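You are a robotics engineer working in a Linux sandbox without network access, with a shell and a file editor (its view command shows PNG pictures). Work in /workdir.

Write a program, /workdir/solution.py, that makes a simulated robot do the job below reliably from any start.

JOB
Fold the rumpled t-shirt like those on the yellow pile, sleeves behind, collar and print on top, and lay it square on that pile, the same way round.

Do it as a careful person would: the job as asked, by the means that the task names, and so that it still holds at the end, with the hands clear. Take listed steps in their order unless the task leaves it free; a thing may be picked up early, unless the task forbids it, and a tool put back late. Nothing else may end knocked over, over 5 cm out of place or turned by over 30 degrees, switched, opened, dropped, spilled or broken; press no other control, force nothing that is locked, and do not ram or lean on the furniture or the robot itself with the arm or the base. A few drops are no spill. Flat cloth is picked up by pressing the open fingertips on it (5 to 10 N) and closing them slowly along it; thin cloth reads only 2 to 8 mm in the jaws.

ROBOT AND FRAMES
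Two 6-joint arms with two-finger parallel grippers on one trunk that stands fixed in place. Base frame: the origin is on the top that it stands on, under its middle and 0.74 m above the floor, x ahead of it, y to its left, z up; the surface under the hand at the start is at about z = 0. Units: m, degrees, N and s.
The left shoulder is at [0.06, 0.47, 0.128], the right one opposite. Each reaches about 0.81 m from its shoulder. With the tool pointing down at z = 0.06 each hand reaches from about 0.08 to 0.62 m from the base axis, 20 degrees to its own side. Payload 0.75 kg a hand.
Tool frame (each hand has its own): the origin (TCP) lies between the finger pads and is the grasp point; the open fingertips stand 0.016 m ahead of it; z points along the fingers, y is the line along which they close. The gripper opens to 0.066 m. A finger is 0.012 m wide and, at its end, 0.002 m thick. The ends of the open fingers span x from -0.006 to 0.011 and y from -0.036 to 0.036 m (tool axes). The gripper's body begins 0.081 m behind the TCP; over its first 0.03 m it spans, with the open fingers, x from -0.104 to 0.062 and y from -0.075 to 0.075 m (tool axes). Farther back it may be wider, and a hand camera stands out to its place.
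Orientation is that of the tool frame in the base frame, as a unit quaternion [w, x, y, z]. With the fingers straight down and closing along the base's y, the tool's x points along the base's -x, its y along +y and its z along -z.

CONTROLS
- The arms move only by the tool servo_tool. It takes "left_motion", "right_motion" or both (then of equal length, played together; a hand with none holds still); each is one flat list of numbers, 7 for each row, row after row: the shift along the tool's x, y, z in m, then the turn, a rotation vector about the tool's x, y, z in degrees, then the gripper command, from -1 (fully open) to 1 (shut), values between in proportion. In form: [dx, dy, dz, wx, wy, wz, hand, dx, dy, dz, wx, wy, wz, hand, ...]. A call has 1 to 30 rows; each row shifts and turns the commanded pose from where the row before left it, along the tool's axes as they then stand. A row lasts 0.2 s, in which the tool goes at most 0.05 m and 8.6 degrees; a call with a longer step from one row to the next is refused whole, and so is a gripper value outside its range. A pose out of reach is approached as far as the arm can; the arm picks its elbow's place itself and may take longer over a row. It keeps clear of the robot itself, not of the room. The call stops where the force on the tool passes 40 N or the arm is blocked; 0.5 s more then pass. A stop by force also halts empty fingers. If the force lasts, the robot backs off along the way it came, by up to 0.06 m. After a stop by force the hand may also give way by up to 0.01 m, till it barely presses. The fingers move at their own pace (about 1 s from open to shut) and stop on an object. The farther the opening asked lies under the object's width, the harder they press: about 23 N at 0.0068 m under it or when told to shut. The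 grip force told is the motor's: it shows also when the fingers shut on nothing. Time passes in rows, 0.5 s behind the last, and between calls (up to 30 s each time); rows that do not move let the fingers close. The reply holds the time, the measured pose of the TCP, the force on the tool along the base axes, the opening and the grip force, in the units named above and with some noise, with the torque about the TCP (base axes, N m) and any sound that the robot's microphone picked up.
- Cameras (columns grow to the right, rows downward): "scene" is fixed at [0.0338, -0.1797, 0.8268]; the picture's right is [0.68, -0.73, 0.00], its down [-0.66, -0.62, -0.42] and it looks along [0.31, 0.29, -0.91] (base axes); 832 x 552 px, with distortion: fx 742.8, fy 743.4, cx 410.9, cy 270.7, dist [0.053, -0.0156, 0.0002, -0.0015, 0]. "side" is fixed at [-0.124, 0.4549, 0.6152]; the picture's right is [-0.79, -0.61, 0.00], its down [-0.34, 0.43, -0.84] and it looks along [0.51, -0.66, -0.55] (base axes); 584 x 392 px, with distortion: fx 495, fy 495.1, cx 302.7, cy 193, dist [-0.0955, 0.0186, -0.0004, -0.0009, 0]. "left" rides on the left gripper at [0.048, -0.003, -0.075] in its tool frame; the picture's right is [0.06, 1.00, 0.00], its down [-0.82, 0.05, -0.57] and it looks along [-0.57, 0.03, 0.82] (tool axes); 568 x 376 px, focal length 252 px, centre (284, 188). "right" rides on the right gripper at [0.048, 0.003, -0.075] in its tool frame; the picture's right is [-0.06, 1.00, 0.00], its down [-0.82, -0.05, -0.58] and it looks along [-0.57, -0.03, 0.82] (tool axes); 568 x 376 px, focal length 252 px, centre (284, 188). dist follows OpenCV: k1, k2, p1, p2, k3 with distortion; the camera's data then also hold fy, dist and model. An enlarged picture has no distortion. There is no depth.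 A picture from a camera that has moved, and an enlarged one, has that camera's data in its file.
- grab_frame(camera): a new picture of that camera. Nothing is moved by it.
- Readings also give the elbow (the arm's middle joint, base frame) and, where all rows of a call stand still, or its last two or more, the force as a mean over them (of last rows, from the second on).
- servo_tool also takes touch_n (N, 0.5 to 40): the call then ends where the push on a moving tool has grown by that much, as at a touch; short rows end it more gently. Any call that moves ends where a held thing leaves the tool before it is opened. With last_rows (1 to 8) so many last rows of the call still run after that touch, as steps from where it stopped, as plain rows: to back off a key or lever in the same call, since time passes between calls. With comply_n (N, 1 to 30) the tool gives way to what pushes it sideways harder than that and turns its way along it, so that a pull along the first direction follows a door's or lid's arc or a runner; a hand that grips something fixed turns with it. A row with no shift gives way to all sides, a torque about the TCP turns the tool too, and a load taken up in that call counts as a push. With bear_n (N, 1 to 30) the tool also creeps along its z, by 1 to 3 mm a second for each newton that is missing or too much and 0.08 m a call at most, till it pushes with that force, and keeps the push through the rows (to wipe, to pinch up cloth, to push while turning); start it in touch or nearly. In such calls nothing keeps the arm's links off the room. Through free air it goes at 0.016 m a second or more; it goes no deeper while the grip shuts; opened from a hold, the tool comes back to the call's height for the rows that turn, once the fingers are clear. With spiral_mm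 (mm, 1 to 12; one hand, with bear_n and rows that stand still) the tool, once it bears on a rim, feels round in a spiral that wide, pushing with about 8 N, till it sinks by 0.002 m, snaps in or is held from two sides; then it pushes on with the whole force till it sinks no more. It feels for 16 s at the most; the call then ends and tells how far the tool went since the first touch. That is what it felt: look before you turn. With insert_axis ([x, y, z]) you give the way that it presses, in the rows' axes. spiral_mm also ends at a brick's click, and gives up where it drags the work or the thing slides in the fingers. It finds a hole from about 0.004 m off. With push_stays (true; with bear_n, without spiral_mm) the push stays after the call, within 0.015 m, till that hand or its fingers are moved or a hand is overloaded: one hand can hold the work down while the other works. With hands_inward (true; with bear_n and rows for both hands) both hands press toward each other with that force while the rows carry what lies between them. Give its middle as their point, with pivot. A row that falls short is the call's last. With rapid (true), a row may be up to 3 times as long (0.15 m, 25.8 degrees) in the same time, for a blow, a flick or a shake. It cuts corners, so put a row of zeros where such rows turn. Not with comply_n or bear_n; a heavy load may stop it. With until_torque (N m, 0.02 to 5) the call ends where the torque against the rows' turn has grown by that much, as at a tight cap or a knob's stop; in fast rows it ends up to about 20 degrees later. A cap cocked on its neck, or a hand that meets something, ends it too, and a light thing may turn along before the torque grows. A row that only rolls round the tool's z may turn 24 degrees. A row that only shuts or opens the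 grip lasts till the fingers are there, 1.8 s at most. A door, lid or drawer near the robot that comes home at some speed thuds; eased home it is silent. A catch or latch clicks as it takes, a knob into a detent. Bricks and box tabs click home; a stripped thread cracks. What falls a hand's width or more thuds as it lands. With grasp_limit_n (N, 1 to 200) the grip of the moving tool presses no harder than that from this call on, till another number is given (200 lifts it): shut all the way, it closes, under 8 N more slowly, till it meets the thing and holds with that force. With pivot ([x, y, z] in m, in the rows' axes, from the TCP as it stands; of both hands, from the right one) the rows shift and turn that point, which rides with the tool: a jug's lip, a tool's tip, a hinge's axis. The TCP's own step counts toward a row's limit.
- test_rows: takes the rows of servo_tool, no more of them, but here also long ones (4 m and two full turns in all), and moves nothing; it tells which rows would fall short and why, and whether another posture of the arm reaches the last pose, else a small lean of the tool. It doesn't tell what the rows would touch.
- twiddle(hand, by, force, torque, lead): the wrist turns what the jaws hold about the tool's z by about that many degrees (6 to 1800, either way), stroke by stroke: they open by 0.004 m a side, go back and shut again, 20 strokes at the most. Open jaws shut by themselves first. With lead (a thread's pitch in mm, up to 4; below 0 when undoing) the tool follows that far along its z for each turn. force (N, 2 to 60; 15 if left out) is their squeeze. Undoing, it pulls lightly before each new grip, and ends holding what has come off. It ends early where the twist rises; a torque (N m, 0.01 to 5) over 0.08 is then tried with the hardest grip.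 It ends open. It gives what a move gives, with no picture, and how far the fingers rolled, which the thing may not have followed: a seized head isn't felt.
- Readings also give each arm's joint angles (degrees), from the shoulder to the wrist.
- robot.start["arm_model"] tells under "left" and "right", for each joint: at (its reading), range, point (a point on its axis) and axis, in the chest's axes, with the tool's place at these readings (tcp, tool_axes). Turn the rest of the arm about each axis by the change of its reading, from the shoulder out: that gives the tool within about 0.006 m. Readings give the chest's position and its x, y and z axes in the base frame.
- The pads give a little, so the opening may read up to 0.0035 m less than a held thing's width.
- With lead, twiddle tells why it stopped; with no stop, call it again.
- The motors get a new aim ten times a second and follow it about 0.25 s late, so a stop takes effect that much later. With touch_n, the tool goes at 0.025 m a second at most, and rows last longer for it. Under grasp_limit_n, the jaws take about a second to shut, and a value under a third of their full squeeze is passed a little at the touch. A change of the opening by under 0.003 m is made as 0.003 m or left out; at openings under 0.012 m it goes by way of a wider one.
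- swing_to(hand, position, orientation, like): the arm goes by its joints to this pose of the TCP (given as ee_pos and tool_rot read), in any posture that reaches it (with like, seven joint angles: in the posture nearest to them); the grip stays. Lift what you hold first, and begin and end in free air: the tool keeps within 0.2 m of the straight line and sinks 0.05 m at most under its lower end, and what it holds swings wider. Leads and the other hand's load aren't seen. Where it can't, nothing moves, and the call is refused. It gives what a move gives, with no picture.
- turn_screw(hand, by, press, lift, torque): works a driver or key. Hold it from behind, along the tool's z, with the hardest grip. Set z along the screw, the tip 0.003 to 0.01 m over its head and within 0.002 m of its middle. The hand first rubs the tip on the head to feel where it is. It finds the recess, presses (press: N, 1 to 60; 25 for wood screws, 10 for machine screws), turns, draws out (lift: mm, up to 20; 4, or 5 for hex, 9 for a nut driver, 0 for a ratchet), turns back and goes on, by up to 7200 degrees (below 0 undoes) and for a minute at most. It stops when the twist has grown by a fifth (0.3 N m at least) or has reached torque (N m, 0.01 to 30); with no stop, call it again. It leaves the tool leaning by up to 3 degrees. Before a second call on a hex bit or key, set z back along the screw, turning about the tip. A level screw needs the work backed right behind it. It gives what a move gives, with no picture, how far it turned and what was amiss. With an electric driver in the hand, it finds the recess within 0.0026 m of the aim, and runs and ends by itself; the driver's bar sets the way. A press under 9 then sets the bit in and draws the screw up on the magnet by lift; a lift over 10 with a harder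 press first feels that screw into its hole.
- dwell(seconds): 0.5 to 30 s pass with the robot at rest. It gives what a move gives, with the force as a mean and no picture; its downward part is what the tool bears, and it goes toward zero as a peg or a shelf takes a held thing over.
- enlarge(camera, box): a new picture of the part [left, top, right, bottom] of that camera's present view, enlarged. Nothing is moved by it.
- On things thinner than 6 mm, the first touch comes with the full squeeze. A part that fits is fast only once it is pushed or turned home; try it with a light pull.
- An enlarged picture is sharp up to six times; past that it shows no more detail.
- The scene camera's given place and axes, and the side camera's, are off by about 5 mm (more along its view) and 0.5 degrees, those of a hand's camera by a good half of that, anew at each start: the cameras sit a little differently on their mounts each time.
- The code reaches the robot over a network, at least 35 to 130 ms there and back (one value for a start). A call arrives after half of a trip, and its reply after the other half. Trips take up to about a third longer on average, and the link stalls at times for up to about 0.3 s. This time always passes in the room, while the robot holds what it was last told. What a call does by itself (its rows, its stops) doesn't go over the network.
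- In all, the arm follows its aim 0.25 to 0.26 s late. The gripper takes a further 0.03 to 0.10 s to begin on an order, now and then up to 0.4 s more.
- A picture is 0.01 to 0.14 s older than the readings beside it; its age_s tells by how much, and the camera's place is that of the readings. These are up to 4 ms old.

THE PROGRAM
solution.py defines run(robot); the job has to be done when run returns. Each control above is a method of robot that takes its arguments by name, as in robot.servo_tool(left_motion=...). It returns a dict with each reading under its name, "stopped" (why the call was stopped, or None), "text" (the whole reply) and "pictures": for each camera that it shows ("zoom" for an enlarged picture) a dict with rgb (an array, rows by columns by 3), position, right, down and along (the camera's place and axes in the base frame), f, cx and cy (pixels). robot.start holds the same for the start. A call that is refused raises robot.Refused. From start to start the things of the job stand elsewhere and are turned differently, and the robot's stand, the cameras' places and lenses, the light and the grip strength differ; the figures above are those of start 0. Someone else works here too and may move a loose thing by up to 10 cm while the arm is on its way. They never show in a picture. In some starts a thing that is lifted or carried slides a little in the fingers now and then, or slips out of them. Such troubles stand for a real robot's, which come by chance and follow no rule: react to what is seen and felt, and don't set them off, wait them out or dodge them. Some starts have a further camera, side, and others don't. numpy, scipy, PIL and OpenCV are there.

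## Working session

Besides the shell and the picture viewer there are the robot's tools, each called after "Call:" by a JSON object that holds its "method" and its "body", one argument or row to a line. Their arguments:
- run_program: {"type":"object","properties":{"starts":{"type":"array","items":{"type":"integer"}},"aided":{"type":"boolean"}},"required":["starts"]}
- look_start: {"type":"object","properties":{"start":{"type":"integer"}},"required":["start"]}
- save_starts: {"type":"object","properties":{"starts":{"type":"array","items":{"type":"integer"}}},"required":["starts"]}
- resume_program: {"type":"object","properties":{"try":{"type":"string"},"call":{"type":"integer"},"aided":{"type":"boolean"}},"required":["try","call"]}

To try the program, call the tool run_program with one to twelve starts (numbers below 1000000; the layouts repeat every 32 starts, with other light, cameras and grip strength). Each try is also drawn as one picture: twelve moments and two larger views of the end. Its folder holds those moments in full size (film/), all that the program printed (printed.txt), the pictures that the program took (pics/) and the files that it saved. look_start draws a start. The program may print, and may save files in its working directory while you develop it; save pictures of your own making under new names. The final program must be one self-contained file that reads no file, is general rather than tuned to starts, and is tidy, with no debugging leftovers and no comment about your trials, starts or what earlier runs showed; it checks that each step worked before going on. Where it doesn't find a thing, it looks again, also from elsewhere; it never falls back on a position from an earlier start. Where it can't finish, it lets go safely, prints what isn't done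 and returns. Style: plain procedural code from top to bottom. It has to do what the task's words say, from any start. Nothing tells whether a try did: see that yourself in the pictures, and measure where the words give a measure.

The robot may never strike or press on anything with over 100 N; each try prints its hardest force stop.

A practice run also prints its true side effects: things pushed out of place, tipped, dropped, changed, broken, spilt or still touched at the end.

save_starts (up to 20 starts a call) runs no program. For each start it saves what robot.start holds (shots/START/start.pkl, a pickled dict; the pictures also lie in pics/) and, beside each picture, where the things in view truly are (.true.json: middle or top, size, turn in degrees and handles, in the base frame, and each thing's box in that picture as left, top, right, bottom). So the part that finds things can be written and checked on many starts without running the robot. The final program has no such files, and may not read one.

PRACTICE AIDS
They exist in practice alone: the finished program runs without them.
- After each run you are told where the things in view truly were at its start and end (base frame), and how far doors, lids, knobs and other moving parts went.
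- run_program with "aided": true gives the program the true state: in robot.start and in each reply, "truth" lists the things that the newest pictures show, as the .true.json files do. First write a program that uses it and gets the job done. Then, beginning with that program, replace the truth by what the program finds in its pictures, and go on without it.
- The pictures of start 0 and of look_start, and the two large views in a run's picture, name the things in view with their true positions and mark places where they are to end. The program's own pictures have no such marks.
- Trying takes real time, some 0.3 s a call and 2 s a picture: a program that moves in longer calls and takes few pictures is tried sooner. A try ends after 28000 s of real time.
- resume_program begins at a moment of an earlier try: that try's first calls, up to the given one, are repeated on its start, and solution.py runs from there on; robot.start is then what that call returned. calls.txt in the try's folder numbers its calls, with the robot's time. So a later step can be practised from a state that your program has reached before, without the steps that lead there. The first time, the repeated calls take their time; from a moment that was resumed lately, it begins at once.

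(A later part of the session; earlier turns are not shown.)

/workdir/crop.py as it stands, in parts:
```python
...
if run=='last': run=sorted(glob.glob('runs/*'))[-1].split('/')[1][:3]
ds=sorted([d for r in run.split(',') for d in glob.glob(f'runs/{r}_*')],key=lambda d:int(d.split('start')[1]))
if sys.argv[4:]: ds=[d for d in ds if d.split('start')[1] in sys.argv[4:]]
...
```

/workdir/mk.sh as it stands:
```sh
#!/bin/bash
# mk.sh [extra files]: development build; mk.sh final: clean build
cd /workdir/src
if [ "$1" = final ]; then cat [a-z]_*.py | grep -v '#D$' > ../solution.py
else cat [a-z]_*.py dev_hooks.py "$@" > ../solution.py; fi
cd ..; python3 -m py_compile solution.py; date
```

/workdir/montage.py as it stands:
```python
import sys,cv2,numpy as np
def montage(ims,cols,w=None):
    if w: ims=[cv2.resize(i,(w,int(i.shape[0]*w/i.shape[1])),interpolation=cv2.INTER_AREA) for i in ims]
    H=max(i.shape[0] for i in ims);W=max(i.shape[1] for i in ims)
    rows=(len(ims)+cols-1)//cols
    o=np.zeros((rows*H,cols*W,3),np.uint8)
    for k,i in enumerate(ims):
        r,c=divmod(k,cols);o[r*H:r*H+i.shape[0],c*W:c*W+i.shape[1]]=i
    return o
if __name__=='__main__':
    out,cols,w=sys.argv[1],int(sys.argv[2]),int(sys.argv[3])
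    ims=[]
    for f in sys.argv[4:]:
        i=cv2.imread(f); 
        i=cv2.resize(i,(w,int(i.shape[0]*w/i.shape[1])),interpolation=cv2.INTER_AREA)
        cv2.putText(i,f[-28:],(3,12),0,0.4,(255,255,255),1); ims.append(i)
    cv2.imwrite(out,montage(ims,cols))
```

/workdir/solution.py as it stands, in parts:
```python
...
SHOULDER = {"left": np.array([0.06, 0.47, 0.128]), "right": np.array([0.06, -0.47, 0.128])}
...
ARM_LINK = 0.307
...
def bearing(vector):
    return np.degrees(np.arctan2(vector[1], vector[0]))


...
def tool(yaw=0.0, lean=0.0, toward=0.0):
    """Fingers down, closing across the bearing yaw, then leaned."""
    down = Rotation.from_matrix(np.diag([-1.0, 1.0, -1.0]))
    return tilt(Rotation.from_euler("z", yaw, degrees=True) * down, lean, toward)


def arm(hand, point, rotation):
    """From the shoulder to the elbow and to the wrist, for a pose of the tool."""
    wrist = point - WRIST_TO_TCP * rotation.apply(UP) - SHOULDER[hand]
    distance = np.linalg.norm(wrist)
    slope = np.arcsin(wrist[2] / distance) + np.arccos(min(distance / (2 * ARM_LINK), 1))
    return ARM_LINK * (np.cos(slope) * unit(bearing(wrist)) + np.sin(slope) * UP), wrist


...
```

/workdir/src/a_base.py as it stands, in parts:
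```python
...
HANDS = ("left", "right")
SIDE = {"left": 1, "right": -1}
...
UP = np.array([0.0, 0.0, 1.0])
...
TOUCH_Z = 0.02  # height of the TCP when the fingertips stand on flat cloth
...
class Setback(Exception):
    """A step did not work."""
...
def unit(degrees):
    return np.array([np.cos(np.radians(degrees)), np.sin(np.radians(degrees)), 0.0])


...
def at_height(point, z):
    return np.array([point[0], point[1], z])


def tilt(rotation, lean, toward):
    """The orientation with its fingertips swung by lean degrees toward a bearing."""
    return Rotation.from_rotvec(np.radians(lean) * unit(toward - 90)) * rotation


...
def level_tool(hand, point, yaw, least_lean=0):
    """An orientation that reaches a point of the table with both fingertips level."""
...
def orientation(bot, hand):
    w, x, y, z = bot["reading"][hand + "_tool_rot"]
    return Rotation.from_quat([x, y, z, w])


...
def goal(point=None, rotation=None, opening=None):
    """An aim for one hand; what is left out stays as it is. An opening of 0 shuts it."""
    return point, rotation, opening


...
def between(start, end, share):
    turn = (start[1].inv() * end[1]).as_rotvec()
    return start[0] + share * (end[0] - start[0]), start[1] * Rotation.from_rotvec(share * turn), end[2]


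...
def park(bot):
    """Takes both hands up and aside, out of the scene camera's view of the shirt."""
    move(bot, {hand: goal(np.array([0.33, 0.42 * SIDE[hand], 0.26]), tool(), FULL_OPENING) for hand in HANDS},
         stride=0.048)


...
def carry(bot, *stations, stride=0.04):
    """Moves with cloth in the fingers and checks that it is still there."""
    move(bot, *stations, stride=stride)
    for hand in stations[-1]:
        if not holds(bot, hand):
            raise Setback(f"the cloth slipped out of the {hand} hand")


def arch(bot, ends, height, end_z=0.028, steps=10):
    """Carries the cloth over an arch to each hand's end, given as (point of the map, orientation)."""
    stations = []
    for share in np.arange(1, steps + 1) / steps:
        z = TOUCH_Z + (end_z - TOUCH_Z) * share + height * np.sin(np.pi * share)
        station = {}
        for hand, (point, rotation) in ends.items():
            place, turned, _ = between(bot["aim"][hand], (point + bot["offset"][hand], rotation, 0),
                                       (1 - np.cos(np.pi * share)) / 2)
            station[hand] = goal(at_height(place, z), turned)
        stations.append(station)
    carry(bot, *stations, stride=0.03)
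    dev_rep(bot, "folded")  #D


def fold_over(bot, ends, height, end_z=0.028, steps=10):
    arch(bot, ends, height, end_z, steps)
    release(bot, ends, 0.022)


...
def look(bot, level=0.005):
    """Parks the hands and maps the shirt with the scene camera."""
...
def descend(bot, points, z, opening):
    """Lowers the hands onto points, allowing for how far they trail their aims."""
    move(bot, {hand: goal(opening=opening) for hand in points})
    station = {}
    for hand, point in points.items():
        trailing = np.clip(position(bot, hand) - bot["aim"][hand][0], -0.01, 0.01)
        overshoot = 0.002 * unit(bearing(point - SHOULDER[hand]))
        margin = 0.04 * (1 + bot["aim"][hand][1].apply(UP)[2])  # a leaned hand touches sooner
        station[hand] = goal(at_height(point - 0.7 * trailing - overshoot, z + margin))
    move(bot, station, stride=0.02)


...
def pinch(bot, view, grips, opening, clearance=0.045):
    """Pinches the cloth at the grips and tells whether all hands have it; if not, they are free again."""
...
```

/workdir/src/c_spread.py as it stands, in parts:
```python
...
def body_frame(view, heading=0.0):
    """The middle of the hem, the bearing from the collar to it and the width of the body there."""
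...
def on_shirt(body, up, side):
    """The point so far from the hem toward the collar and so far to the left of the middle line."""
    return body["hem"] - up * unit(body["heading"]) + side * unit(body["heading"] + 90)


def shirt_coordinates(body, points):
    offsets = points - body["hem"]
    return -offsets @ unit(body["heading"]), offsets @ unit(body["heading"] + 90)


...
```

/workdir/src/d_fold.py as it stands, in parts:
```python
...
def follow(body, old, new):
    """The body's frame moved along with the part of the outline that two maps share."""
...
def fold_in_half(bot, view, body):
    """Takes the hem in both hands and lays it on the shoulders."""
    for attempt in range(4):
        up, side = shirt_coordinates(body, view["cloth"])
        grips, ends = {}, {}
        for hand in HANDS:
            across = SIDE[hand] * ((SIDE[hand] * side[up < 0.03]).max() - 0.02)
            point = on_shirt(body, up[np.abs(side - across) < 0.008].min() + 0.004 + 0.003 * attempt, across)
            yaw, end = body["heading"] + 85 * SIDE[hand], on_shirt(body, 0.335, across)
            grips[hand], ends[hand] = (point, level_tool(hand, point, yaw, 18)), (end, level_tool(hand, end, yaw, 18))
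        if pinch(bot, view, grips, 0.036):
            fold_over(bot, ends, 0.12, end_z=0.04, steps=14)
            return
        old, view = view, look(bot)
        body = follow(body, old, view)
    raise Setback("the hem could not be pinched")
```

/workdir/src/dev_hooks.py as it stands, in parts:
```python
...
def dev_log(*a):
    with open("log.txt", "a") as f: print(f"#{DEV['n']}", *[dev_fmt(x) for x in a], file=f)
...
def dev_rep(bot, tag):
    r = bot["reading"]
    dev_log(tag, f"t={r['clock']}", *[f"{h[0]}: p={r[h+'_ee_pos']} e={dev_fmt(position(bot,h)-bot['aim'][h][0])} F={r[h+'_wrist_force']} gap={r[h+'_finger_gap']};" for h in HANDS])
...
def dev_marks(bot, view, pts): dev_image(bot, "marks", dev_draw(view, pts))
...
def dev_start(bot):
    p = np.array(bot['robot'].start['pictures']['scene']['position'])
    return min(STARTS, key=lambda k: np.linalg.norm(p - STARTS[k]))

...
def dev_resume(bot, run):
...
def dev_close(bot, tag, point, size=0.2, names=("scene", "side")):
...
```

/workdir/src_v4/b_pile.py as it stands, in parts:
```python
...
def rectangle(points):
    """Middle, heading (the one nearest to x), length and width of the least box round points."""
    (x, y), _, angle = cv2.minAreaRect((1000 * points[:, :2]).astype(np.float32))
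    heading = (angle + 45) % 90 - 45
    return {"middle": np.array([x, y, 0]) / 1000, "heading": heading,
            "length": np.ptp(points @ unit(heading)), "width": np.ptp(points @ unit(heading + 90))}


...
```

View /workdir/v/a.png

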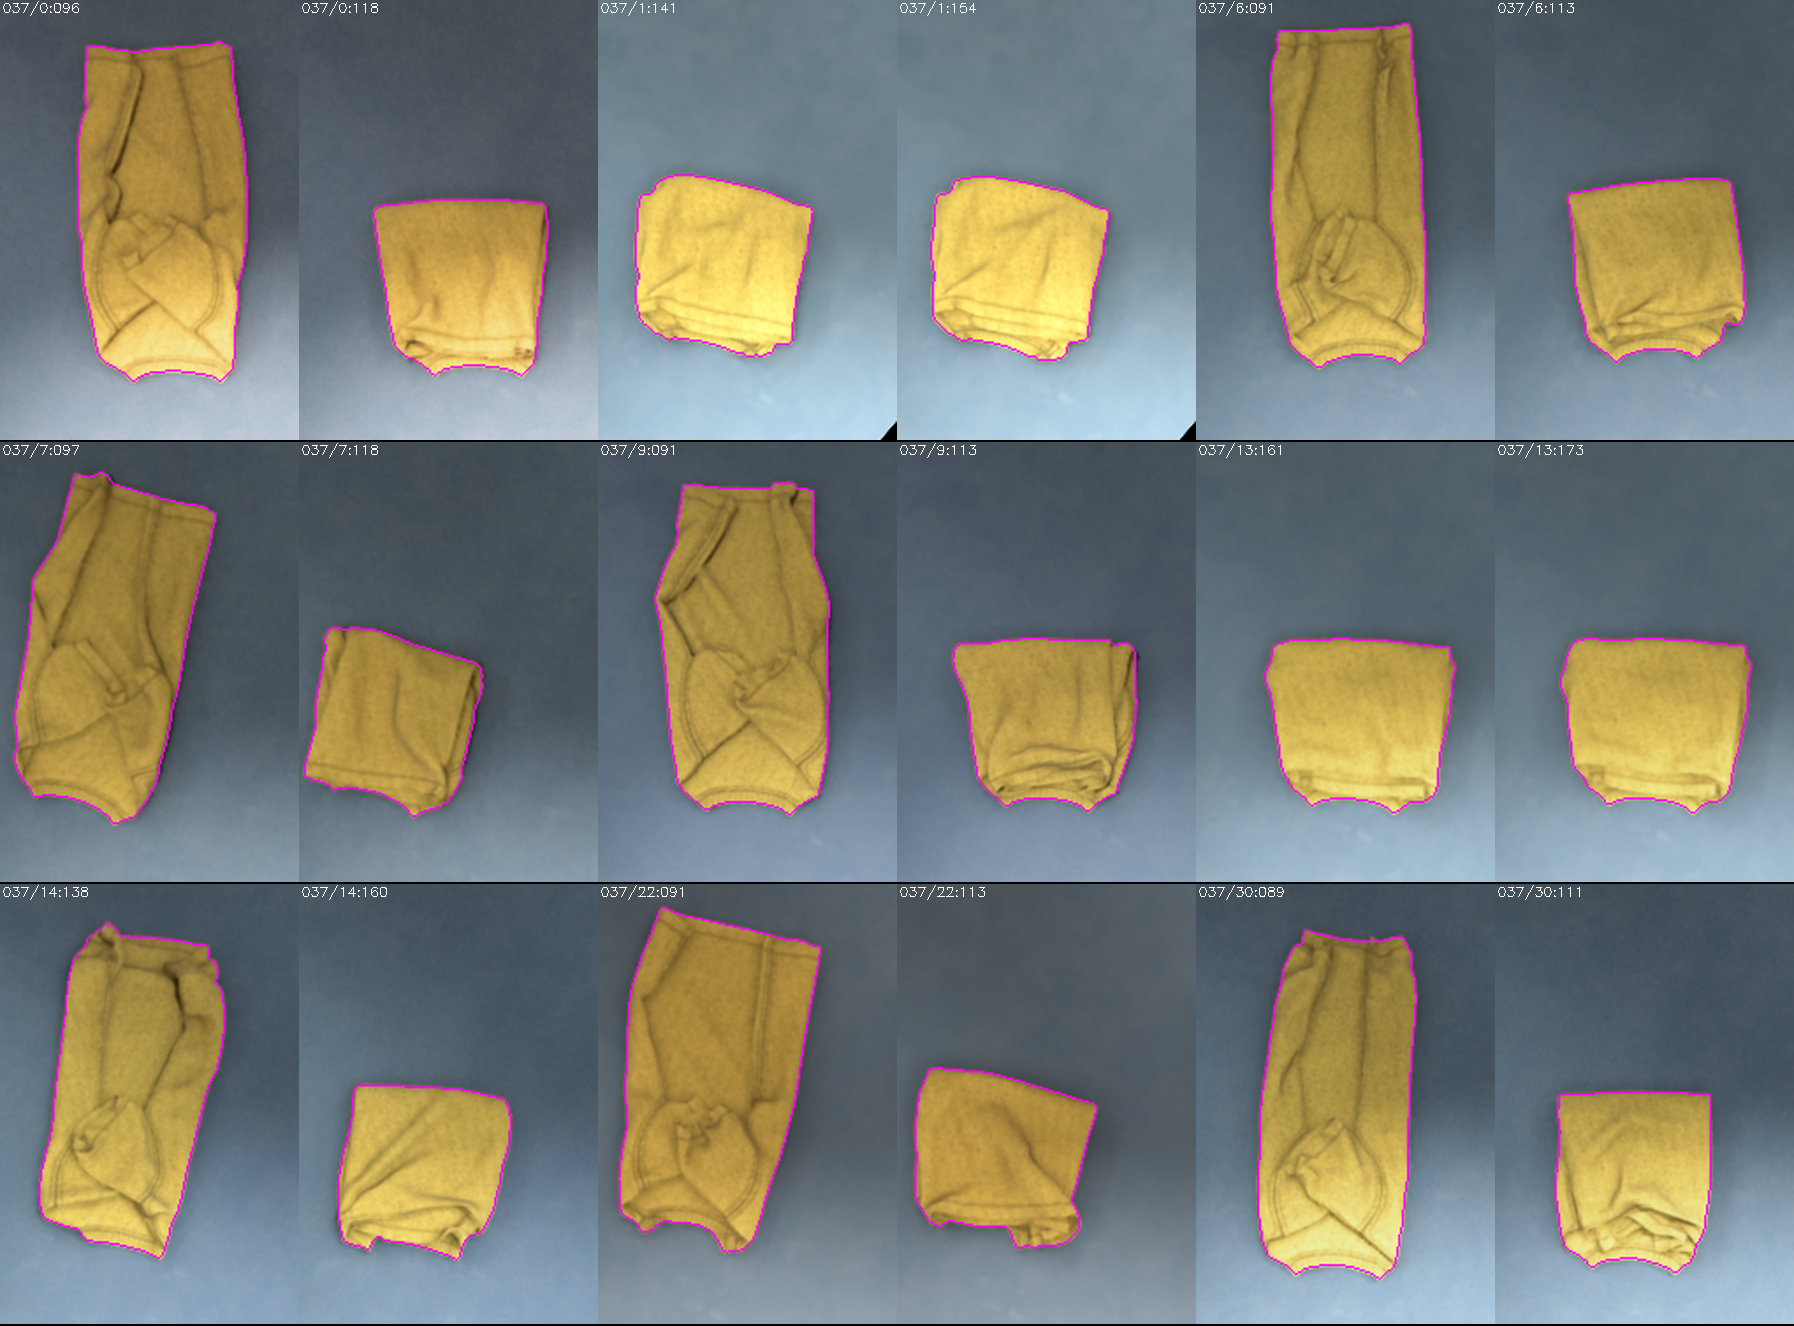

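```bash
cd /workdir; cp -r src src_v5; python3 - <<'E'
import re
p='src/a_base.py'; s=open(p).read()
old=s[s.index('def arch(bot'):s.index('def fold_over')]
new='''def arch(bot, ends, height, end_z=0.028, steps=10):
    """Carries the cloth up steeply and down a gentle slope to each hand's end, a point of the map and an orientation."""
    stations = []
    for share in (np.arange(1, steps + 1) / steps) ** 1.3:
        station = {}
        for hand, (point, rotation) in ends.items():
            start, end = bot["aim"][hand], (point + bot["offset"][hand], rotation, 0)
            place, turned, _ = between(start, end, share)
            rise = height * np.sqrt(1 - (1 - min(2 * share, 1)) ** 2)
            slope = 0.6 * (1 - share) * np.linalg.norm((end[0] - start[0])[:2])
            station[hand] = goal(at_height(place, min(TOUCH_Z + rise, end_z + slope)), turned)
        stations.append(station)
    carry(bot, *stations, stride=0.03)
    dev_rep(bot, "folded")  #D


'''
s=s.replace(old,new)
s=s.replace('''        margin = 0.04 * (1 + bot["aim"][hand][1].apply(UP)[2])  # a leaned hand touches sooner
''','''        across, along = bot["aim"][hand][1].as_matrix()[2, 1:]
        margin = 0.04 * (1 + along) + opening / 2 * abs(across)  # a leaned hand touches sooner
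''')
open(p,'w').write(s)
p='src/d_fold.py'; s=open(p).read()
s=s.replace('''(end, level_tool(hand, end, yaw, 18))
''','''(end, tilt(level_tool(hand, end, yaw, 25), 30, body["heading"]))
''')
open(p,'w').write(s)
E
cat > src/exp7.txt <<'E'

def take_by_the_shoulders(bot):
    for attempt in range(4):
        view = look(bot, 0.006)
        box = rectangle(view["cloth"])
        out = (view["cloth"] - box["middle"]) @ unit(box["heading"])
        side = (view["cloth"] - box["middle"]) @ unit(box["heading"] + 90)
        heading = box["heading"]
        grips = {}
        for hand, yaw, lean in (("left", -90, 40), ("right", 90, 15)):
            across = SIDE[hand] * ((SIDE[hand] * side[np.abs(out - out.min() - 0.06) < 0.012]).max() - 0.018)
            point = box["middle"] + (out[np.abs(side - across) < 0.006].min() + BITE + 0.003 * attempt) * unit(heading) + across * unit(heading + 90)
            grips[hand] = (point, tilt(level_tool(hand, point, heading + yaw, lean), TILT, heading))
        dev_log("packet", box, heading)  #D
        dev_marks(bot, view, [grips[hand][0] for hand in HANDS])  #D
        if pinch(bot, view, grips, OPEN, clearance=0.055):
            return grips, box
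    raise Setback("the folded shirt could not be pinched")

BITE, TILT, OPEN = 0.01, 10, 0.046

def work(bot):
    dev_resume(bot, "037")
    view = look(bot)
    body = body_frame(view, 0)
    dev_log("body", body)
    fold_in_half(bot, view, body)
    park(bot)
    dev_close(bot, "packet", on_shirt(body, 0.27, 0), 0.15)
    grips, box = take_by_the_shoulders(bot)
    starts = {hand: bot["aim"][hand][0] for hand in HANDS}
    mid = (starts["left"] + starts["right"]) / 2
    dev_close(bot, "pinched", mid + [0.05, 0, 0], 0.15)
    carry(bot, *[{hand: goal(at_height(starts[hand], z) + out * unit(box["heading"])) for hand in HANDS}
                 for out, z in ((0.005, 0.07), (0.04, 0.14), (0.09, 0.20), (0.10, 0.27))], stride=0.025)
    dev_rep(bot, "hung")
    dev_close(bot, "hung", mid + [0.1, 0, 0.17], 0.17)
E
./mk.sh exp7.txt
```

```text
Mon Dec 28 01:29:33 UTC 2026
```

Call:
{"method": "resume_program", "body": {
  "try": "037_start30",
  "call": 89,
  "aided": true
}}

```text
start 30: the program ran to its end; ended at 159 s after 12 calls; force stops 0; side effects: gift tee is still touched; picture: runs/040_start30/film.png
truly, at the start (base frame, m): yellow t-shirt middle [0.333, 0.052, 0.023], its own corners (two of the hem, then the upper outer ends) [[0.423, 0.056, 0.002], [0.365, 0.126, 0.015], [0.293, 0.149, 0.011], [0.349, -0.054, 0.001]], the middle of its top edge [0.233, 0.104, 0.015], 24% lying open; folded yellow t-shirt middle [0.303, -0.315, 0.051], turned -90.0 degrees; folded yellow t-shirt middle [0.303, -0.321, 0.03], turned -89.0 degrees; folded white t-shirt middle [0.323, 0.507, 0.071], turned -91.0 degrees; folded yellow t-shirt middle [0.308, -0.316, 0.01], turned -91.0 degrees; folded white t-shirt middle [0.324, 0.504,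 0.05], turned -90.0 degrees; folded white t-shirt middle [0.322, 0.499, 0.03], turned -89.0 degrees; folded white t-shirt middle [0.328, 0.505, 0.01], turned -91.0 degrees
truly, at the end (base frame, m): yellow t-shirt middle [0.291, 0.055, 0.017], its own corners (two of the hem, then the upper outer ends) [[0.281, 0.084, 0.025], [0.254, 0.026, 0.063], [0.262, 0.097, 0.029], [0.248, 0.034, 0.015]], the middle of its top edge [0.166, 0.049, 0.002], 31% lying open; folded yellow t-shirt middle [0.303, -0.315, 0.051], turned -90.0 degrees; folded yellow t-shirt middle [0.308, -0.316, 0.01], turned -91.0 degrees; folded yellow t-shirt middle [0.303, -0.321, 0.03], turned -89.0 degrees; folded white t-shirt middle [0.322, 0.499, 0.03], turned -89.0 degrees; folded white t-shirt middle [0.324, 0.504, 0.05], turned -90.0 degrees; folded white t-shirt middle [0.323, 0.507, 0.071], turned -91.0 degrees; folded white t-shirt middle [0.328, 0.505, 0.01], turned -91.0 degrees
Setback('a move ended early (out of reach)') fold_in_half
```

Call:
{"method": "resume_program", "body": {
  "try": "037_start6",
  "call": 91,
  "aided": true
}}

```text
start 6: the program ran to its end; ended at 160 s after 14 calls; force stops 0; side effects: gift tee is still touched; picture: runs/041_start6/film.png
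truly, at the start (base frame, m): yellow t-shirt middle [0.313, 0.099, 0.023], its own corners (two of the hem, then the upper outer ends) [[0.398, 0.133, 0.002], [0.319, 0.18, 0.015], [0.244, 0.177, 0.011], [0.364, 0.005, 0.001]], the middle of its top edge [0.202, 0.115, 0.015], 24% lying open; folded white t-shirt middle [0.323, 0.457, 0.071], turned -91.0 degrees; folded white t-shirt middle [0.324, 0.454, 0.05], turned -90.0 degrees; folded yellow t-shirt middle [0.303, -0.365, 0.051], turned -90.0 degrees; folded white t-shirt middle [0.322, 0.449, 0.03], turned -89.0 degrees; folded yellow t-shirt middle [0.303, -0.371, 0.03], turned -89.0 degrees; folded yellow t-shirt middle [0.308, -0.366, 0.01], turned -91.0 degrees; folded white t-shirt middle [0.328, 0.455, 0.01], turned -91.0 degrees
truly, at the end (base frame, m): yellow t-shirt middle [0.325, 0.033, 0.015], its own corners (two of the hem, then the upper outer ends) [[0.288, 0.066, 0.044], [0.279, -0.016, 0.026], [0.288, 0.064, 0.023], [0.304, 0.008, 0.006]], the middle of its top edge [0.207, 0.024, 0.002], 31% lying open; folded yellow t-shirt middle [0.303, -0.365, 0.051], turned -90.0 degrees; folded yellow t-shirt middle [0.308, -0.366, 0.01], turned -91.0 degrees; folded yellow t-shirt middle [0.303, -0.371, 0.03], turned -89.0 degrees; folded white t-shirt middle [0.322, 0.449, 0.03], turned -89.0 degrees; folded white t-shirt middle [0.324, 0.454, 0.05], turned -90.0 degrees; folded white t-shirt middle [0.328, 0.455, 0.01], turned -91.0 degrees; folded white t-shirt middle [0.323, 0.457, 0.071], turned -91.0 degrees
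Setback('a move ended early (out of reach)') fold_in_half
```

```bash
cd /workdir; cat runs/040_start30/log.txt runs/041_start6/log.txt | cut -c1-900 | grep -E "STOP|body|pinch"
```

```text
#2 body {hem=[0.537, 0.0319, 0.0] heading=-4.2006 width=0.1503}
#11 pinch t=155.3 l: p=[0.529, 0.0798, 0.0213] miss=[-0.0011, -0.0022] Fz=9.8 gap=0.0024; r: p=[0.5153, -0.0084, 0.0196] miss=[-0.0023, 0.0029] Fz=8.9 gap=0.0016;
#12 STOP clock: 159.4 | left_ee_pos: [0.2548, 0.1012, 0.0665] | left_tool_rot: [-0.025, -0.588, 0.757, -0.284] | left_wrist_force: [7.3, -11.8, -3.0] | left_wrist_torque: [0.27, 0.18, 0.08] | left_finger_gap: 0.0024 | left_grasp_force: 31.9 | left_joint angles: [63.9, 3.3, 0.0, 126.1, -11.6, 18.0, 149.5] | left_elbow: [0.0942, 0.4009, 0.424] | right_ee_pos: [0.258, 0.0033, 0.0795] | right_tool_rot: [-0.016, 0.645, 0.706, 0.292] | right_wrist_force: [4.9, 12.5, -0.6] | right_wrist_torque: [-0.19, 0.1, -0.13] | right_finger_gap: 0.0014 | right_grasp_force: 32.1 | right_joint angles: [71.8, 17.7, 0.0, 102.6, -24.1, 29.7, 174.5] | right_elbow: [0.1061, -0.33, 0.396] | right hand out of reach, approached as far as the arm can: row 17 (row 17: joint 6 at its end (1 is at the shoulder); short by 0.016 m and 2.0 degrees) | left joints allow a turn about the tool's z of: [330.0, -20.0] | right jo
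    fold_in_half(bot, view, body)
#2 body {hem=[0.5657, 0.0442, 0.0] heading=2.5355 width=0.1593}
#13 pinch t=155.8 l: p=[0.5598, 0.0845, 0.0136] miss=[0.0005, -0.0066] Fz=11.4 gap=0.0041; r: p=[0.5675, -0.0085, 0.0234] miss=[-0.0004, 0.0045] Fz=7.8 gap=0.0028;
#14 STOP clock: 160.2 | left_ee_pos: [0.2658, 0.0786, 0.0591] | left_tool_rot: [0.01, -0.623, 0.725, -0.293] | left_wrist_force: [5.8, -13.4, -1.5] | left_wrist_torque: [0.27, 0.12, 0.18] | left_finger_gap: 0.0039 | left_grasp_force: 25.2 | left_joint angles: [67.2, 8.6, 0.0, 121.0, -32.1, 20.9, 175.7] | left_elbow: [0.0999, 0.3739, 0.4159] | left hand out of reach, approached as far as the arm can: row 19 (row 19: joint 6 at its end (1 is at the shoulder); short by 0.01 m and 1.0 degrees) | right_ee_pos: [0.2673, -0.0226, 0.0545] | right_tool_rot: [0.006, 0.606, 0.735, 0.304] | right_wrist_force: [4.9, 14.2, -3.1] | right_wrist_torque: [-0.19, 0.09, -0.15] | right_finger_gap: 0.0028 | right_grasp_force: 25.0 | right_joint angles: [69.8, 16.8, 0.0, 110.3, -32.1, 22.4, 175.4] | right_elbow: [0.1099, -0.3348, 0.3979] | left joints allow a turn about the tool's z of: [350.0, 0.0] | right jo
    fold_in_half(bot, view, body)
```

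```bash
cd /workdir; python3 - <<'E'
import pickle
s=pickle.load(open('shots/0/start.pkl','rb'))
for h in ('left','right'):
    m=s['arm_model'][h]
    print(h,{k:v for k,v in m.items() if k!='joints'})
    for j in m.get('joints',[]): print('  ',j)
E
cat util.py | head -40
```

```text
left {'at': [50.69, 10.39, 0.0, 76.58, 0.01, 93.73, 50.61], 'range': [[-175.0, 175.0], [-104.0, 70.0], [0.0, 0.0], [2.0, 178.0], [-175.0, 175.0], [-105.0, 126.0], [-175.0, 175.0]], 'point': [[0.06, 0.47, -0.048], [0.06, 0.47, 0.0], [0.06, 0.47, 0.0], [0.1314, 0.3828, 0.2844], [0.2579, 0.2283, 0.2949], [0.3212, 0.151, 0.3002], [0.3204, 0.152, 0.1955]], 'axis': [[0.0, 0.0, -1.0], [0.7737, 0.6335, 0.0], [0.0, 0.0, 0.0], [0.7737, 0.6335, 0.0], [-0.6327, 0.7726, -0.0528], [0.7737, 0.6335, -0.0003], [0.008, -0.0094, 0.9999]], 'slides': [False, False, False, False, False, False, False], 'tcp': [0.3197, 0.1529, 0.1005], 'tool_axes': [[-1.0, 0.0005, 0.0072], [0.0006, 1.0, 0.0094], [-0.0072, 0.0094, -0.9999]]}
right {'at': [52.91, 23.98, 0.0, 51.57, 0.02, 105.28, 52.85], 'range': [[-175.0, 175.0], [-104.0, 70.0], [0.0, 0.0], [2.0, 178.0], [-175.0, 175.0], [-105.0, 126.0], [-175.0, 175.0]], 'point': [[0.06, -0.47, -0.048], [0.06, -0.47, 0.0], [0.06, -0.47, 0.0], [0.1663, -0.3293, 0.2499], [0.2832, -0.1749, 0.2998], [0.3416, -0.0976, 0.3248], [0.3406, -0.0988, 0.2201]], 'axis': [[0.0, 0.0, 1.0], [-0.7977, 0.6031, 0.0], [0.0, 0.0, 0.0], [-0.7977, 0.6031, 0.0], [0.584, 0.7724, 0.2495], [-0.7977, 0.603, 0.0004], [-0.0091, -0.0114, -0.9999]], 'slides': [False, False, False, False, False, False, False], 'tcp': [0.3398, -0.0999, 0.1251], 'tool_axes': [[-1.0, -0.0003, 0.0083], [-0.0004, 0.9999, -0.0114], [-0.0083, -0.0114, -0.9999]]}
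import numpy as np, cv2, pickle, json, glob
from montage import montage
def project(cam,P):
    P=np.asarray(P,float); d=P-np.array(cam['position'])
    x=d@np.array(cam['right']);y=d@np.array(cam['down']);z=d@np.array(cam['along'])
    x=x/z;y=y/z
    if cam.get('dist') is not None:
        k1,k2,p1,p2,k3=cam['dist'];r2=x*x+y*y;k=1+k1*r2+k2*r2*r2+k3*r2**3
        x,y=x*k+2*p1*x*y+p2*(r2+2*x*x),y*k+p1*(r2+2*y*y)+2*p2*x*y
    return np.stack([cam['cx']+cam['f']*x,cam['cy']+cam.get('fy',cam['f'])*y],-1)
def topview(cam,x0,x1,y0,y1,res,z=0):
    xs=np.arange(x1,x0,-res);ys=np.arange(y1,y0,-res)
    X,Y=np.meshgrid(xs,ys,indexing='ij')
    uv=project(cam,np.stack([X,Y,np.full_like(X,z)],-1)).astype(np.float32)
    return cv2.remap(cam['rgb'],uv[...,0],uv[...,1],cv2.INTER_CUBIC)
def grid(im,x0,x1,y0,y1,res,step=0.1):
    im=im.copy()
    for x in np.arange(np.ceil(x0/step)*step,x1,step):
        r=int((x1-x)/res);cv2.line(im,(0,r),(8,r),(255,255,255),1);cv2.putText(im,f'{x:.2f}',(10,r+4),0,0.35,(255,255,255),1)
        for y in np.arange(np.ceil(y0/step)*step,y1,step):
            c=int((y1-y)/res);cv2.drawMarker(im,(c,r),(255,255,255),cv2.MARKER_CROSS,5,1)
    for y in np.arange(np.ceil(y0/step)*step,y1,step):
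        c=int((y1-y)/res);cv2.putText(im,f'{y:.2f}',(c-14,12),0,0.35,(255,255,255),1)
    return im
def save(f,rgb): cv2.imwrite(f,rgb[...,::-1])
def loadpic(png):
    c=json.load(open(png[:-4]+'.json')); c['rgb']=cv2.imread(png)[...,::-1].copy(); return c
```

```bash
cd /workdir; cat > kin.py <<'E'
import numpy as np
import solution as S
from solution import *
def joints(hand, point, R):
    e,w=arm(hand,np.array(point),R); f=(w-e)/ARM_LINK; z=R.apply(UP); n=unit(bearing(w)+90)
    p=np.cross(f,z); p/=np.linalg.norm(p); s=1 if p@n>0 else -1; p=p*s
    y=R.apply([0,1,0])
    return dict(j4=round(np.degrees(np.arctan2(np.cross(n,p)@f,n@p))), j5=round(s*np.degrees(np.arccos(f@z))), j6=round(np.degrees(np.arctan2(np.cross(p,y)@-z,p@y))), wrist=np.round(w+SHOULDER[hand],3).tolist(), d=round(np.linalg.norm(w),3))
if __name__=='__main__':
    print(joints('left',[0.2658, 0.0786, 0.0591],Rotation.from_quat([-0.623, 0.725, -0.293,0.01])))
    for hand,y in (('left',0.09),('right',-0.03)):
        for yaw in (85,70):
          for lean in (10,18):
            for t in (0,15,30):
                R=tilt(tool(yaw*SIDE[hand],lean,yaw*SIDE[hand]+180),t,0)
                print(hand,yaw,lean,t,joints(hand,[0.19,y,0.03],R))
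E
python3 kin.py
```

```text
{'j4': 32, 'j5': 21, 'j6': 175, 'wrist': [0.19, 0.161, 0.225], 'd': np.float64(0.349)}
left 85 10 0 {'j4': -6, 'j5': 45, 'j6': 150, 'wrist': [0.193, 0.125, 0.227], 'd': np.float64(0.383)}
left 85 10 15 {'j4': 18, 'j5': 40, 'j6': 173, 'wrist': [0.142, 0.125, 0.221], 'd': np.float64(0.367)}
left 85 10 30 {'j4': 44, 'j5': 42, 'j6': -162, 'wrist': [0.094, 0.125, 0.202], 'd': np.float64(0.355)}
left 85 18 0 {'j4': -14, 'j5': 35, 'j6': 141, 'wrist': [0.195, 0.152, 0.22], 'd': np.float64(0.358)}
left 85 18 15 {'j4': 16, 'j5': 29, 'j6': 170, 'wrist': [0.146, 0.152, 0.215], 'd': np.float64(0.341)}
left 85 18 30 {'j4': 51, 'j5': 32, 'j6': -155, 'wrist': [0.1, 0.152, 0.197], 'd': np.float64(0.328)}
left 70 10 0 {'j4': -9, 'j5': 47, 'j6': 132, 'wrist': [0.202, 0.123, 0.227], 'd': np.float64(0.388)}
left 70 10 15 {'j4': 13, 'j5': 41, 'j6': 153, 'wrist': [0.15, 0.123, 0.223], 'd': np.float64(0.371)}
left 70 10 30 {'j4': 39, 'j5': 42, 'j6': 179, 'wrist': [0.102, 0.123, 0.207], 'd': np.float64(0.359)}
left 70 18 0 {'j4': -20, 'j5': 40, 'j6': 121, 'wrist': [0.211, 0.148, 0.22], 'd': np.float64(0.367)}
left 70 18 15 {'j4': 6, 'j5': 31, 'j6': 145, 'wrist': [0.161, 0.148, 0.219], 'd': np.float64(0.35)}
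left 70 18 30 {'j4': 40, 'j5': 31, 'j6': 178, 'wrist': [0.113, 0.148, 0.205], 'd': np.float64(0.335)}
right 85 10 0 {'j4': 5, 'j5': 49, 'j6': -154, 'wrist': [0.193, -0.065, 0.227], 'd': np.float64(0.438)}
right 85 10 15 {'j4': -17, 'j5': 45, 'j6': -173, 'wrist': [0.142, -0.065, 0.221], 'd': np.float64(0.424)}
right 85 10 30 {'j4': -40, 'j5': 46, 'j6': 166, 'wrist': [0.094, -0.065, 0.202], 'd': np.float64(0.414)}
right 85 18 0 {'j4': 12, 'j5': 39, 'j6': -147, 'wrist': [0.195, -0.092, 0.22], 'd': np.float64(0.412)}
right 85 18 15 {'j4': -15, 'j5': 33, 'j6': -171, 'wrist': [0.146, -0.092, 0.215], 'd': np.float64(0.398)}
right 85 18 30 {'j4': -46, 'j5': 36, 'j6': 161, 'wrist': [0.1, -0.092, 0.197], 'd': np.float64(0.387)}
right 70 10 0 {'j4': 8, 'j5': 52, 'j6': -136, 'wrist': [0.202, -0.063, 0.227], 'd': np.float64(0.443)}
right 70 10 15 {'j4': -13, 'j5': 46, 'j6': -154, 'wrist': [0.15, -0.063, 0.223], 'd': np.float64(0.428)}
right 70 10 30 {'j4': -36, 'j5': 46, 'j6': -175, 'wrist': [0.102, -0.063, 0.207], 'd': np.float64(0.417)}
right 70 18 0 {'j4': 17, 'j5': 44, 'j6': -127, 'wrist': [0.211, -0.088, 0.22], 'd': np.float64(0.421)}
right 70 18 15 {'j4': -6, 'j5': 36, 'j6': -147, 'wrist': [0.161, -0.088, 0.219], 'd': np.float64(0.405)}
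right 70 18 30 {'j4': -36, 'j5': 35, 'j6': -174, 'wrist': [0.113, -0.088, 0.205], 'd': np.float64(0.393)}
```

```bash
cd /workdir; cat >> src/exp7.txt <<'E'

def fold_in_half(bot, view, body):
    for attempt in range(4):
        up, side = shirt_coordinates(body, view["cloth"])
        grips, ends = {}, {}
        for hand in HANDS:
            across = SIDE[hand] * ((SIDE[hand] * side[up < 0.03]).max() - 0.02)
            point = on_shirt(body, up[np.abs(side - across) < 0.008].min() + 0.004 + 0.003 * attempt, across)
            end = on_shirt(body, 0.335, across)
            if dev_start(bot) == 30:
                yaw = body["heading"] + 85 * SIDE[hand]
                grips[hand], ends[hand] = (point, level_tool(hand, point, yaw, 18)), (end, tilt(tool(70 * SIDE[hand], 18, -110 * SIDE[hand]), 20, 0))
            else:
                yaw = body["heading"] - 88 * SIDE[hand]
                grips[hand], ends[hand] = (point, level_tool(hand, point, yaw, 35)), (end, tilt(level_tool(hand, end, yaw, 35), 30, body["heading"]))
        if pinch(bot, view, grips, 0.036):
            fold_over(bot, ends, 0.12, end_z=0.035, steps=14)
            return
        old, view = view, look(bot)
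        body = follow(body, old, view)
    raise Setback("the hem could not be pinched")
E
./mk.sh exp7.txt
```

```text
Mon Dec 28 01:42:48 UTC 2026
```

Call:
{"method": "resume_program", "body": {
  "try": "037_start30",
  "call": 89,
  "aided": true
}}

```text
start 30: the program ran to its end; ended at 172 s after 21 calls; force stops 0; side effects: none; picture: runs/042_start30/film.png
truly, at the start (base frame, m): yellow t-shirt middle [0.333, 0.052, 0.023], its own corners (two of the hem, then the upper outer ends) [[0.423, 0.056, 0.002], [0.365, 0.126, 0.015], [0.293, 0.149, 0.011], [0.349, -0.054, 0.001]], the middle of its top edge [0.233, 0.104, 0.015], 24% lying open; folded yellow t-shirt middle [0.303, -0.315, 0.051], turned -90.0 degrees; folded yellow t-shirt middle [0.303, -0.321, 0.03], turned -89.0 degrees; folded white t-shirt middle [0.323, 0.507, 0.071], turned -91.0 degrees; folded yellow t-shirt middle [0.308, -0.316, 0.01], turned -91.0 degrees; folded white t-shirt middle [0.324, 0.504, 0.05], turned -90.0 degrees; folded white t-shirt middle [0.322, 0.499, 0.03], turned -89.0 degrees; folded white t-shirt middle [0.328, 0.505, 0.01], turned -91.0 degrees
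truly, at the end (base frame, m): yellow t-shirt middle [0.258, 0.058, 0.014], its own corners (two of the hem, then the upper outer ends) [[0.242, 0.057, 0.016], [0.175, 0.029, 0.018], [0.232, 0.101, 0.011], [0.229, 0.035, 0.012]], the middle of its top edge [0.149, 0.049, 0.002], 29% lying open; folded yellow t-shirt middle [0.303, -0.315, 0.051], turned -90.0 degrees; folded yellow t-shirt middle [0.303, -0.321, 0.03], turned -89.0 degrees; folded yellow t-shirt middle [0.308, -0.316, 0.01], turned -91.0 degrees; folded white t-shirt middle [0.322, 0.499, 0.03], turned -89.0 degrees; folded white t-shirt middle [0.324, 0.504, 0.05], turned -90.0 degrees; folded white t-shirt middle [0.323, 0.507, 0.071], turned -91.0 degrees; folded white t-shirt middle [0.328, 0.505, 0.01], turned -91.0 degrees
Setback('a move ended early (out of reach)') take_by_the_shoulders
```

Call:
{"method": "resume_program", "body": {
  "try": "037_start6",
  "call": 91,
  "aided": true
}}

```text
start 6: the program ran to its end; ended at 184 s after 33 calls; force stops 0; side effects: gift tee is still touched; picture: runs/043_start6/film.png
truly, at the start (base frame, m): yellow t-shirt middle [0.313, 0.099, 0.023], its own corners (two of the hem, then the upper outer ends) [[0.398, 0.133, 0.002], [0.319, 0.18, 0.015], [0.244, 0.177, 0.011], [0.364, 0.005, 0.001]], the middle of its top edge [0.202, 0.115, 0.015], 24% lying open; folded white t-shirt middle [0.323, 0.457, 0.071], turned -91.0 degrees; folded white t-shirt middle [0.324, 0.454, 0.05], turned -90.0 degrees; folded yellow t-shirt middle [0.303, -0.365, 0.051], turned -90.0 degrees; folded white t-shirt middle [0.322, 0.449, 0.03], turned -89.0 degrees; folded yellow t-shirt middle [0.303, -0.371, 0.03], turned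 -89.0 degrees; folded yellow t-shirt middle [0.308, -0.366, 0.01], turned -91.0 degrees; folded white t-shirt middle [0.328, 0.455, 0.01], turned -91.0 degrees
truly, at the end (base frame, m): yellow t-shirt middle [0.333, 0.045, 0.12], its own corners (two of the hem, then the upper outer ends) [[0.455, 0.079, 0.002], [0.441, 0.03, 0.007], [0.332, 0.076, 0.2], [0.301, 0.019, 0.181]], the middle of its top edge [0.281, 0.036, 0.257], 22% lying open; folded white t-shirt middle [0.323, 0.457, 0.071], turned -91.0 degrees; folded yellow t-shirt middle [0.303, -0.365, 0.051], turned -90.0 degrees; folded white t-shirt middle [0.324, 0.454, 0.05], turned -90.0 degrees; folded white t-shirt middle [0.322, 0.449, 0.03], turned -89.0 degrees; folded yellow t-shirt middle [0.303, -0.371, 0.03], turned -89.0 degrees; folded yellow t-shirt middle [0.308, -0.366, 0.01], turned -91.0 degrees; folded white t-shirt middle [0.328, 0.455, 0.01], turned -91.0 degrees
```

```bash
cd /workdir; cat runs/042_*/log.txt runs/043_*/log.txt | cut -c1-330 | grep -E "STOP|pinch|match|hung|fold"; cat > multi.py <<'E'
#!/usr/bin/env python3
# multi.py run,run,.. regex height: one row per try
import sys,glob,re,cv2,numpy as np
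pat,H=sys.argv[2],int(sys.argv[3])
runs=sys.argv[1].split(',')
if runs[0].startswith('last'): runs=sorted({d.split('/')[1][:3] for d in glob.glob('runs/*')})[-int(runs[0][4:] or 1):]
rows=[]
for d in [d for r in runs for d in sorted(glob.glob(f'runs/{r}_*'),key=lambda d:int(d.split('start')[1]))]:
    if sys.argv[4:] and d.split('start')[1] not in sys.argv[4:]: continue
    ims=[]
    for f in sorted(glob.glob(d+'/d*.png')):
        if not re.search(pat,f.split('/')[-1]): continue
        im=cv2.imread(f)
        if re.search('look|marks',f): im=im[25:275,60:300]
        if 'above' in f: im=im[30:190,30:190]
        im=cv2.resize(im,(int(im.shape[1]*H/im.shape[0]),H),interpolation=cv2.INTER_AREA if H<im.shape[0] else cv2.INTER_CUBIC)
        cv2.putText(im,d.split('/')[1].replace('_start','/')+':'+f.split('/')[-1][4:-4],(2,12),0,.42,(255,255,255),1);ims.append(im)
    if rows and sum(i.shape[1] for i in rows[-1]+ims)>1900 or not rows: rows.append([])
    for im in ims:
        if sum(i.shape[1] for i in rows[-1])+im.shape[1]>1900: rows.append([])
        rows[-1].append(im)
rows=[np.hstack(r) for r in rows if r];w=max(r.shape[1] for r in rows)
cv2.imwrite('v/a.png',np.vstack([np.pad(r,((0,2),(0,w-r.shape[1]),(0,0))) for r in rows]))
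E
chmod +x multi.py; ./multi.py last2 'packet|marks|pinched|hung' 300
```

```text
#4 match left [0.5421, 0.082] shift [0.002, 0.002] total [-0.012, 0.0] score 0.9755
#5 match right [0.5345, -0.0182] shift [0.0, 0.01] total [-0.017, 0.007] score 0.9443
#11 pinch t=155.3 l: p=[0.5293, 0.0792, 0.0215] miss=[-0.0008, -0.0028] Fz=9.0 gap=0.0024; r: p=[0.5167, -0.008, 0.019] miss=[-0.0008, 0.0032] Fz=9.5 gap=0.002;
#12 folded t=160.4 l: p=[0.1983, 0.1022, 0.0343] e=[0.0055, -0.0017, -0.0007] F=[3.2, -6.9, 2.9] gap=0.0024; r: p=[0.1852, 0.0104, 0.0446] e=[0.0032, 0.0038, 0.0096] F=[1.1, 3.9, 5.8] gap=0.0018;
#21 STOP clock: 172.1 | left_ee_pos: [0.1566, 0.1558, 0.0702] | left_tool_rot: [0.29, 0.695, 0.633, -0.18] | left_wrist_force: [1.1, -1.2, 2.7] | left_wrist_torque: [0.11, 0.1, -0.12] | left_finger_gap: 0.066 | left_grasp_force: 0.1 | left_joint angles: [68.7, -13.5, 0.0, 147.9, 47.9, 9.2, -71.7] | left_elbow: [0.0559, 0.481, 0.
    if pinch(bot, view, grips, OPEN, clearance=0.055):
  File "solution.py", line 442, in pinch
#4 match left [0.5603, 0.1012] shift [0.002, 0.014] total [0.001, 0.004] score 0.9746
#5 match right [0.5659, -0.016] shift [0.006, 0.002] total [0.008, 0.009] score 0.9558
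#10 pinch t=152.7 l: p=[0.5603, 0.0997, 0.0167] miss=[-0.001, -0.0055] Fz=7.5 gap=0.003; r: p=[0.5733, -0.0048, 0.0264] miss=[-0.0006, 0.0022] Fz=7.1 gap=0.0025;
#11 folded t=157.8 l: p=[0.2294, 0.0807, 0.0414] e=[0.0011, -0.0019, 0.0064] F=[3.1, -1.6, 5.3] gap=0.0028; r: p=[0.2401, -0.0214, 0.0398] e=[0.0013, 0.0022, 0.0048] F=[2.5, 3.7, 0.4] gap=0.0025;
#21 match left [0.1877, 0.0916] shift [0.002, 0.004] total [0.002, 0.001] score 0.9405
#22 match right [0.1883, -0.037] shift [-0.008, 0.004] total [-0.003, 0.012] score 0.9714
#28 pinch t=180.1 l: p=[0.1906, 0.0925, 0.0138] miss=[0.0009, -0.0001] Fz=7.9 gap=0.0035; r: p=[0.189, -0.0231, 0.022] miss=[0.0037, 0.0019] Fz=5.3 gap=0.0067;
#30 pinched hem [[0.254, 0.062, 0.028], [0.251, -0.018, 0.02]] cuffs [[0.255, 0.061, 0.024], [0.27, 0.008, 0.006]] neck [0.193, 0.028, 0.018] top 0.0420 corners [[0.205, 0.102], [0.196, -0.042], [0.389, -0.049], [0.384, 0.119]]
#31 hung t=184.1 l: p=[0.2829, 0.1003, 0.2594] e=[-0.0053, -0.002, -0.0106] F=[-0.4, -3.5, -7.9] gap=0.0035; r: p=[0.2787, -0.0211, 0.2729] e=[-0.0064, -0.0005, 0.0029] F=[-7.7, -12.3, -9.4] gap=0.0032;
#33 hung hem [[0.455, 0.079, 0.002], [0.441, 0.03, 0.007]] cuffs [[0.331, 0.076, 0.2], [0.301, 0.019, 0.181]] neck [0.281, 0.036, 0.257] top 0.2700 corners [[0.285, 0.121], [0.287, -0.041], [0.426, -0.017], [0.448, 0.115]]
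```

View /workdir/v/a.png

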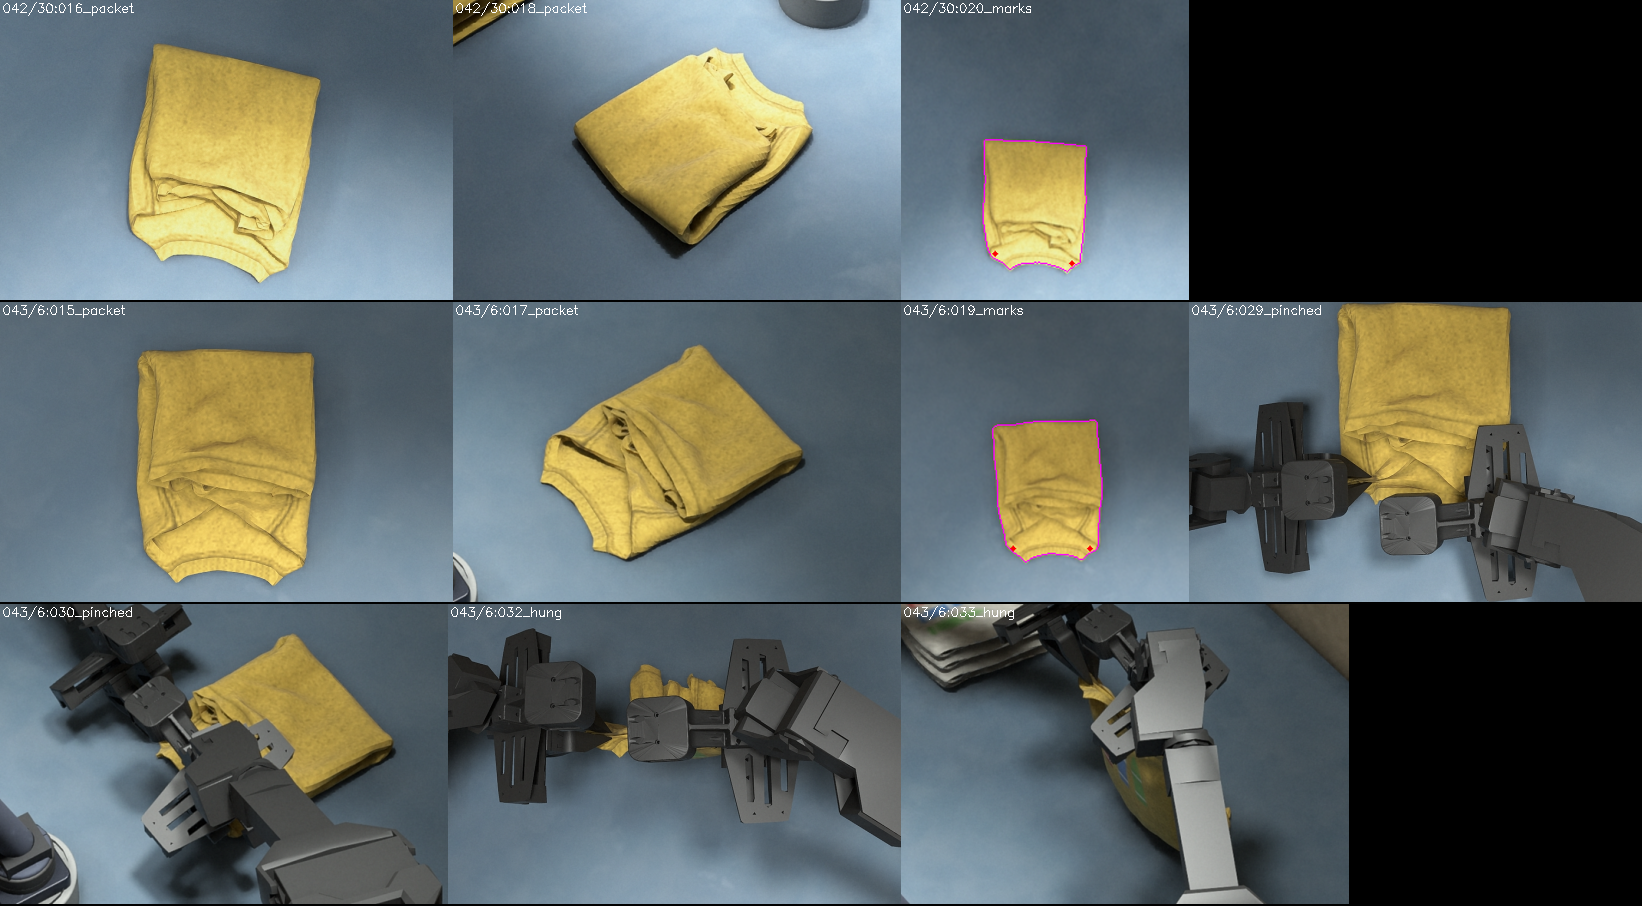

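```bash
cd /workdir; python3 -c "
import cv2,glob,numpy as np
fs=sorted(glob.glob('runs/042_start30/d*packet.png'))+sorted(glob.glob('runs/043_start6/d*packet.png'))
ims=[cv2.imread(f) for f in fs]; print([i.shape for i in ims])
def crop(im,cx,cy):
    h,w=im.shape[:2]; r=int(h*.22); x,y=int(cx*w),int(cy*h)
    return cv2.resize(im[max(y-r,0):y+r,max(x-int(1.4*r),0):x+int(1.4*r)],(800,570),interpolation=cv2.INTER_CUBIC)
c=[crop(i,*p) for i,p in zip(ims,[(.48,.72),(.66,.33),(.5,.62),(.42,.55)])]
cv2.imwrite('v/a.png',np.vstack([np.hstack(c[:2]),np.hstack(c[2:])]))"
```

```text
[(550, 832, 3), (391, 584, 3), (550, 832, 3), (391, 584, 3)]
```

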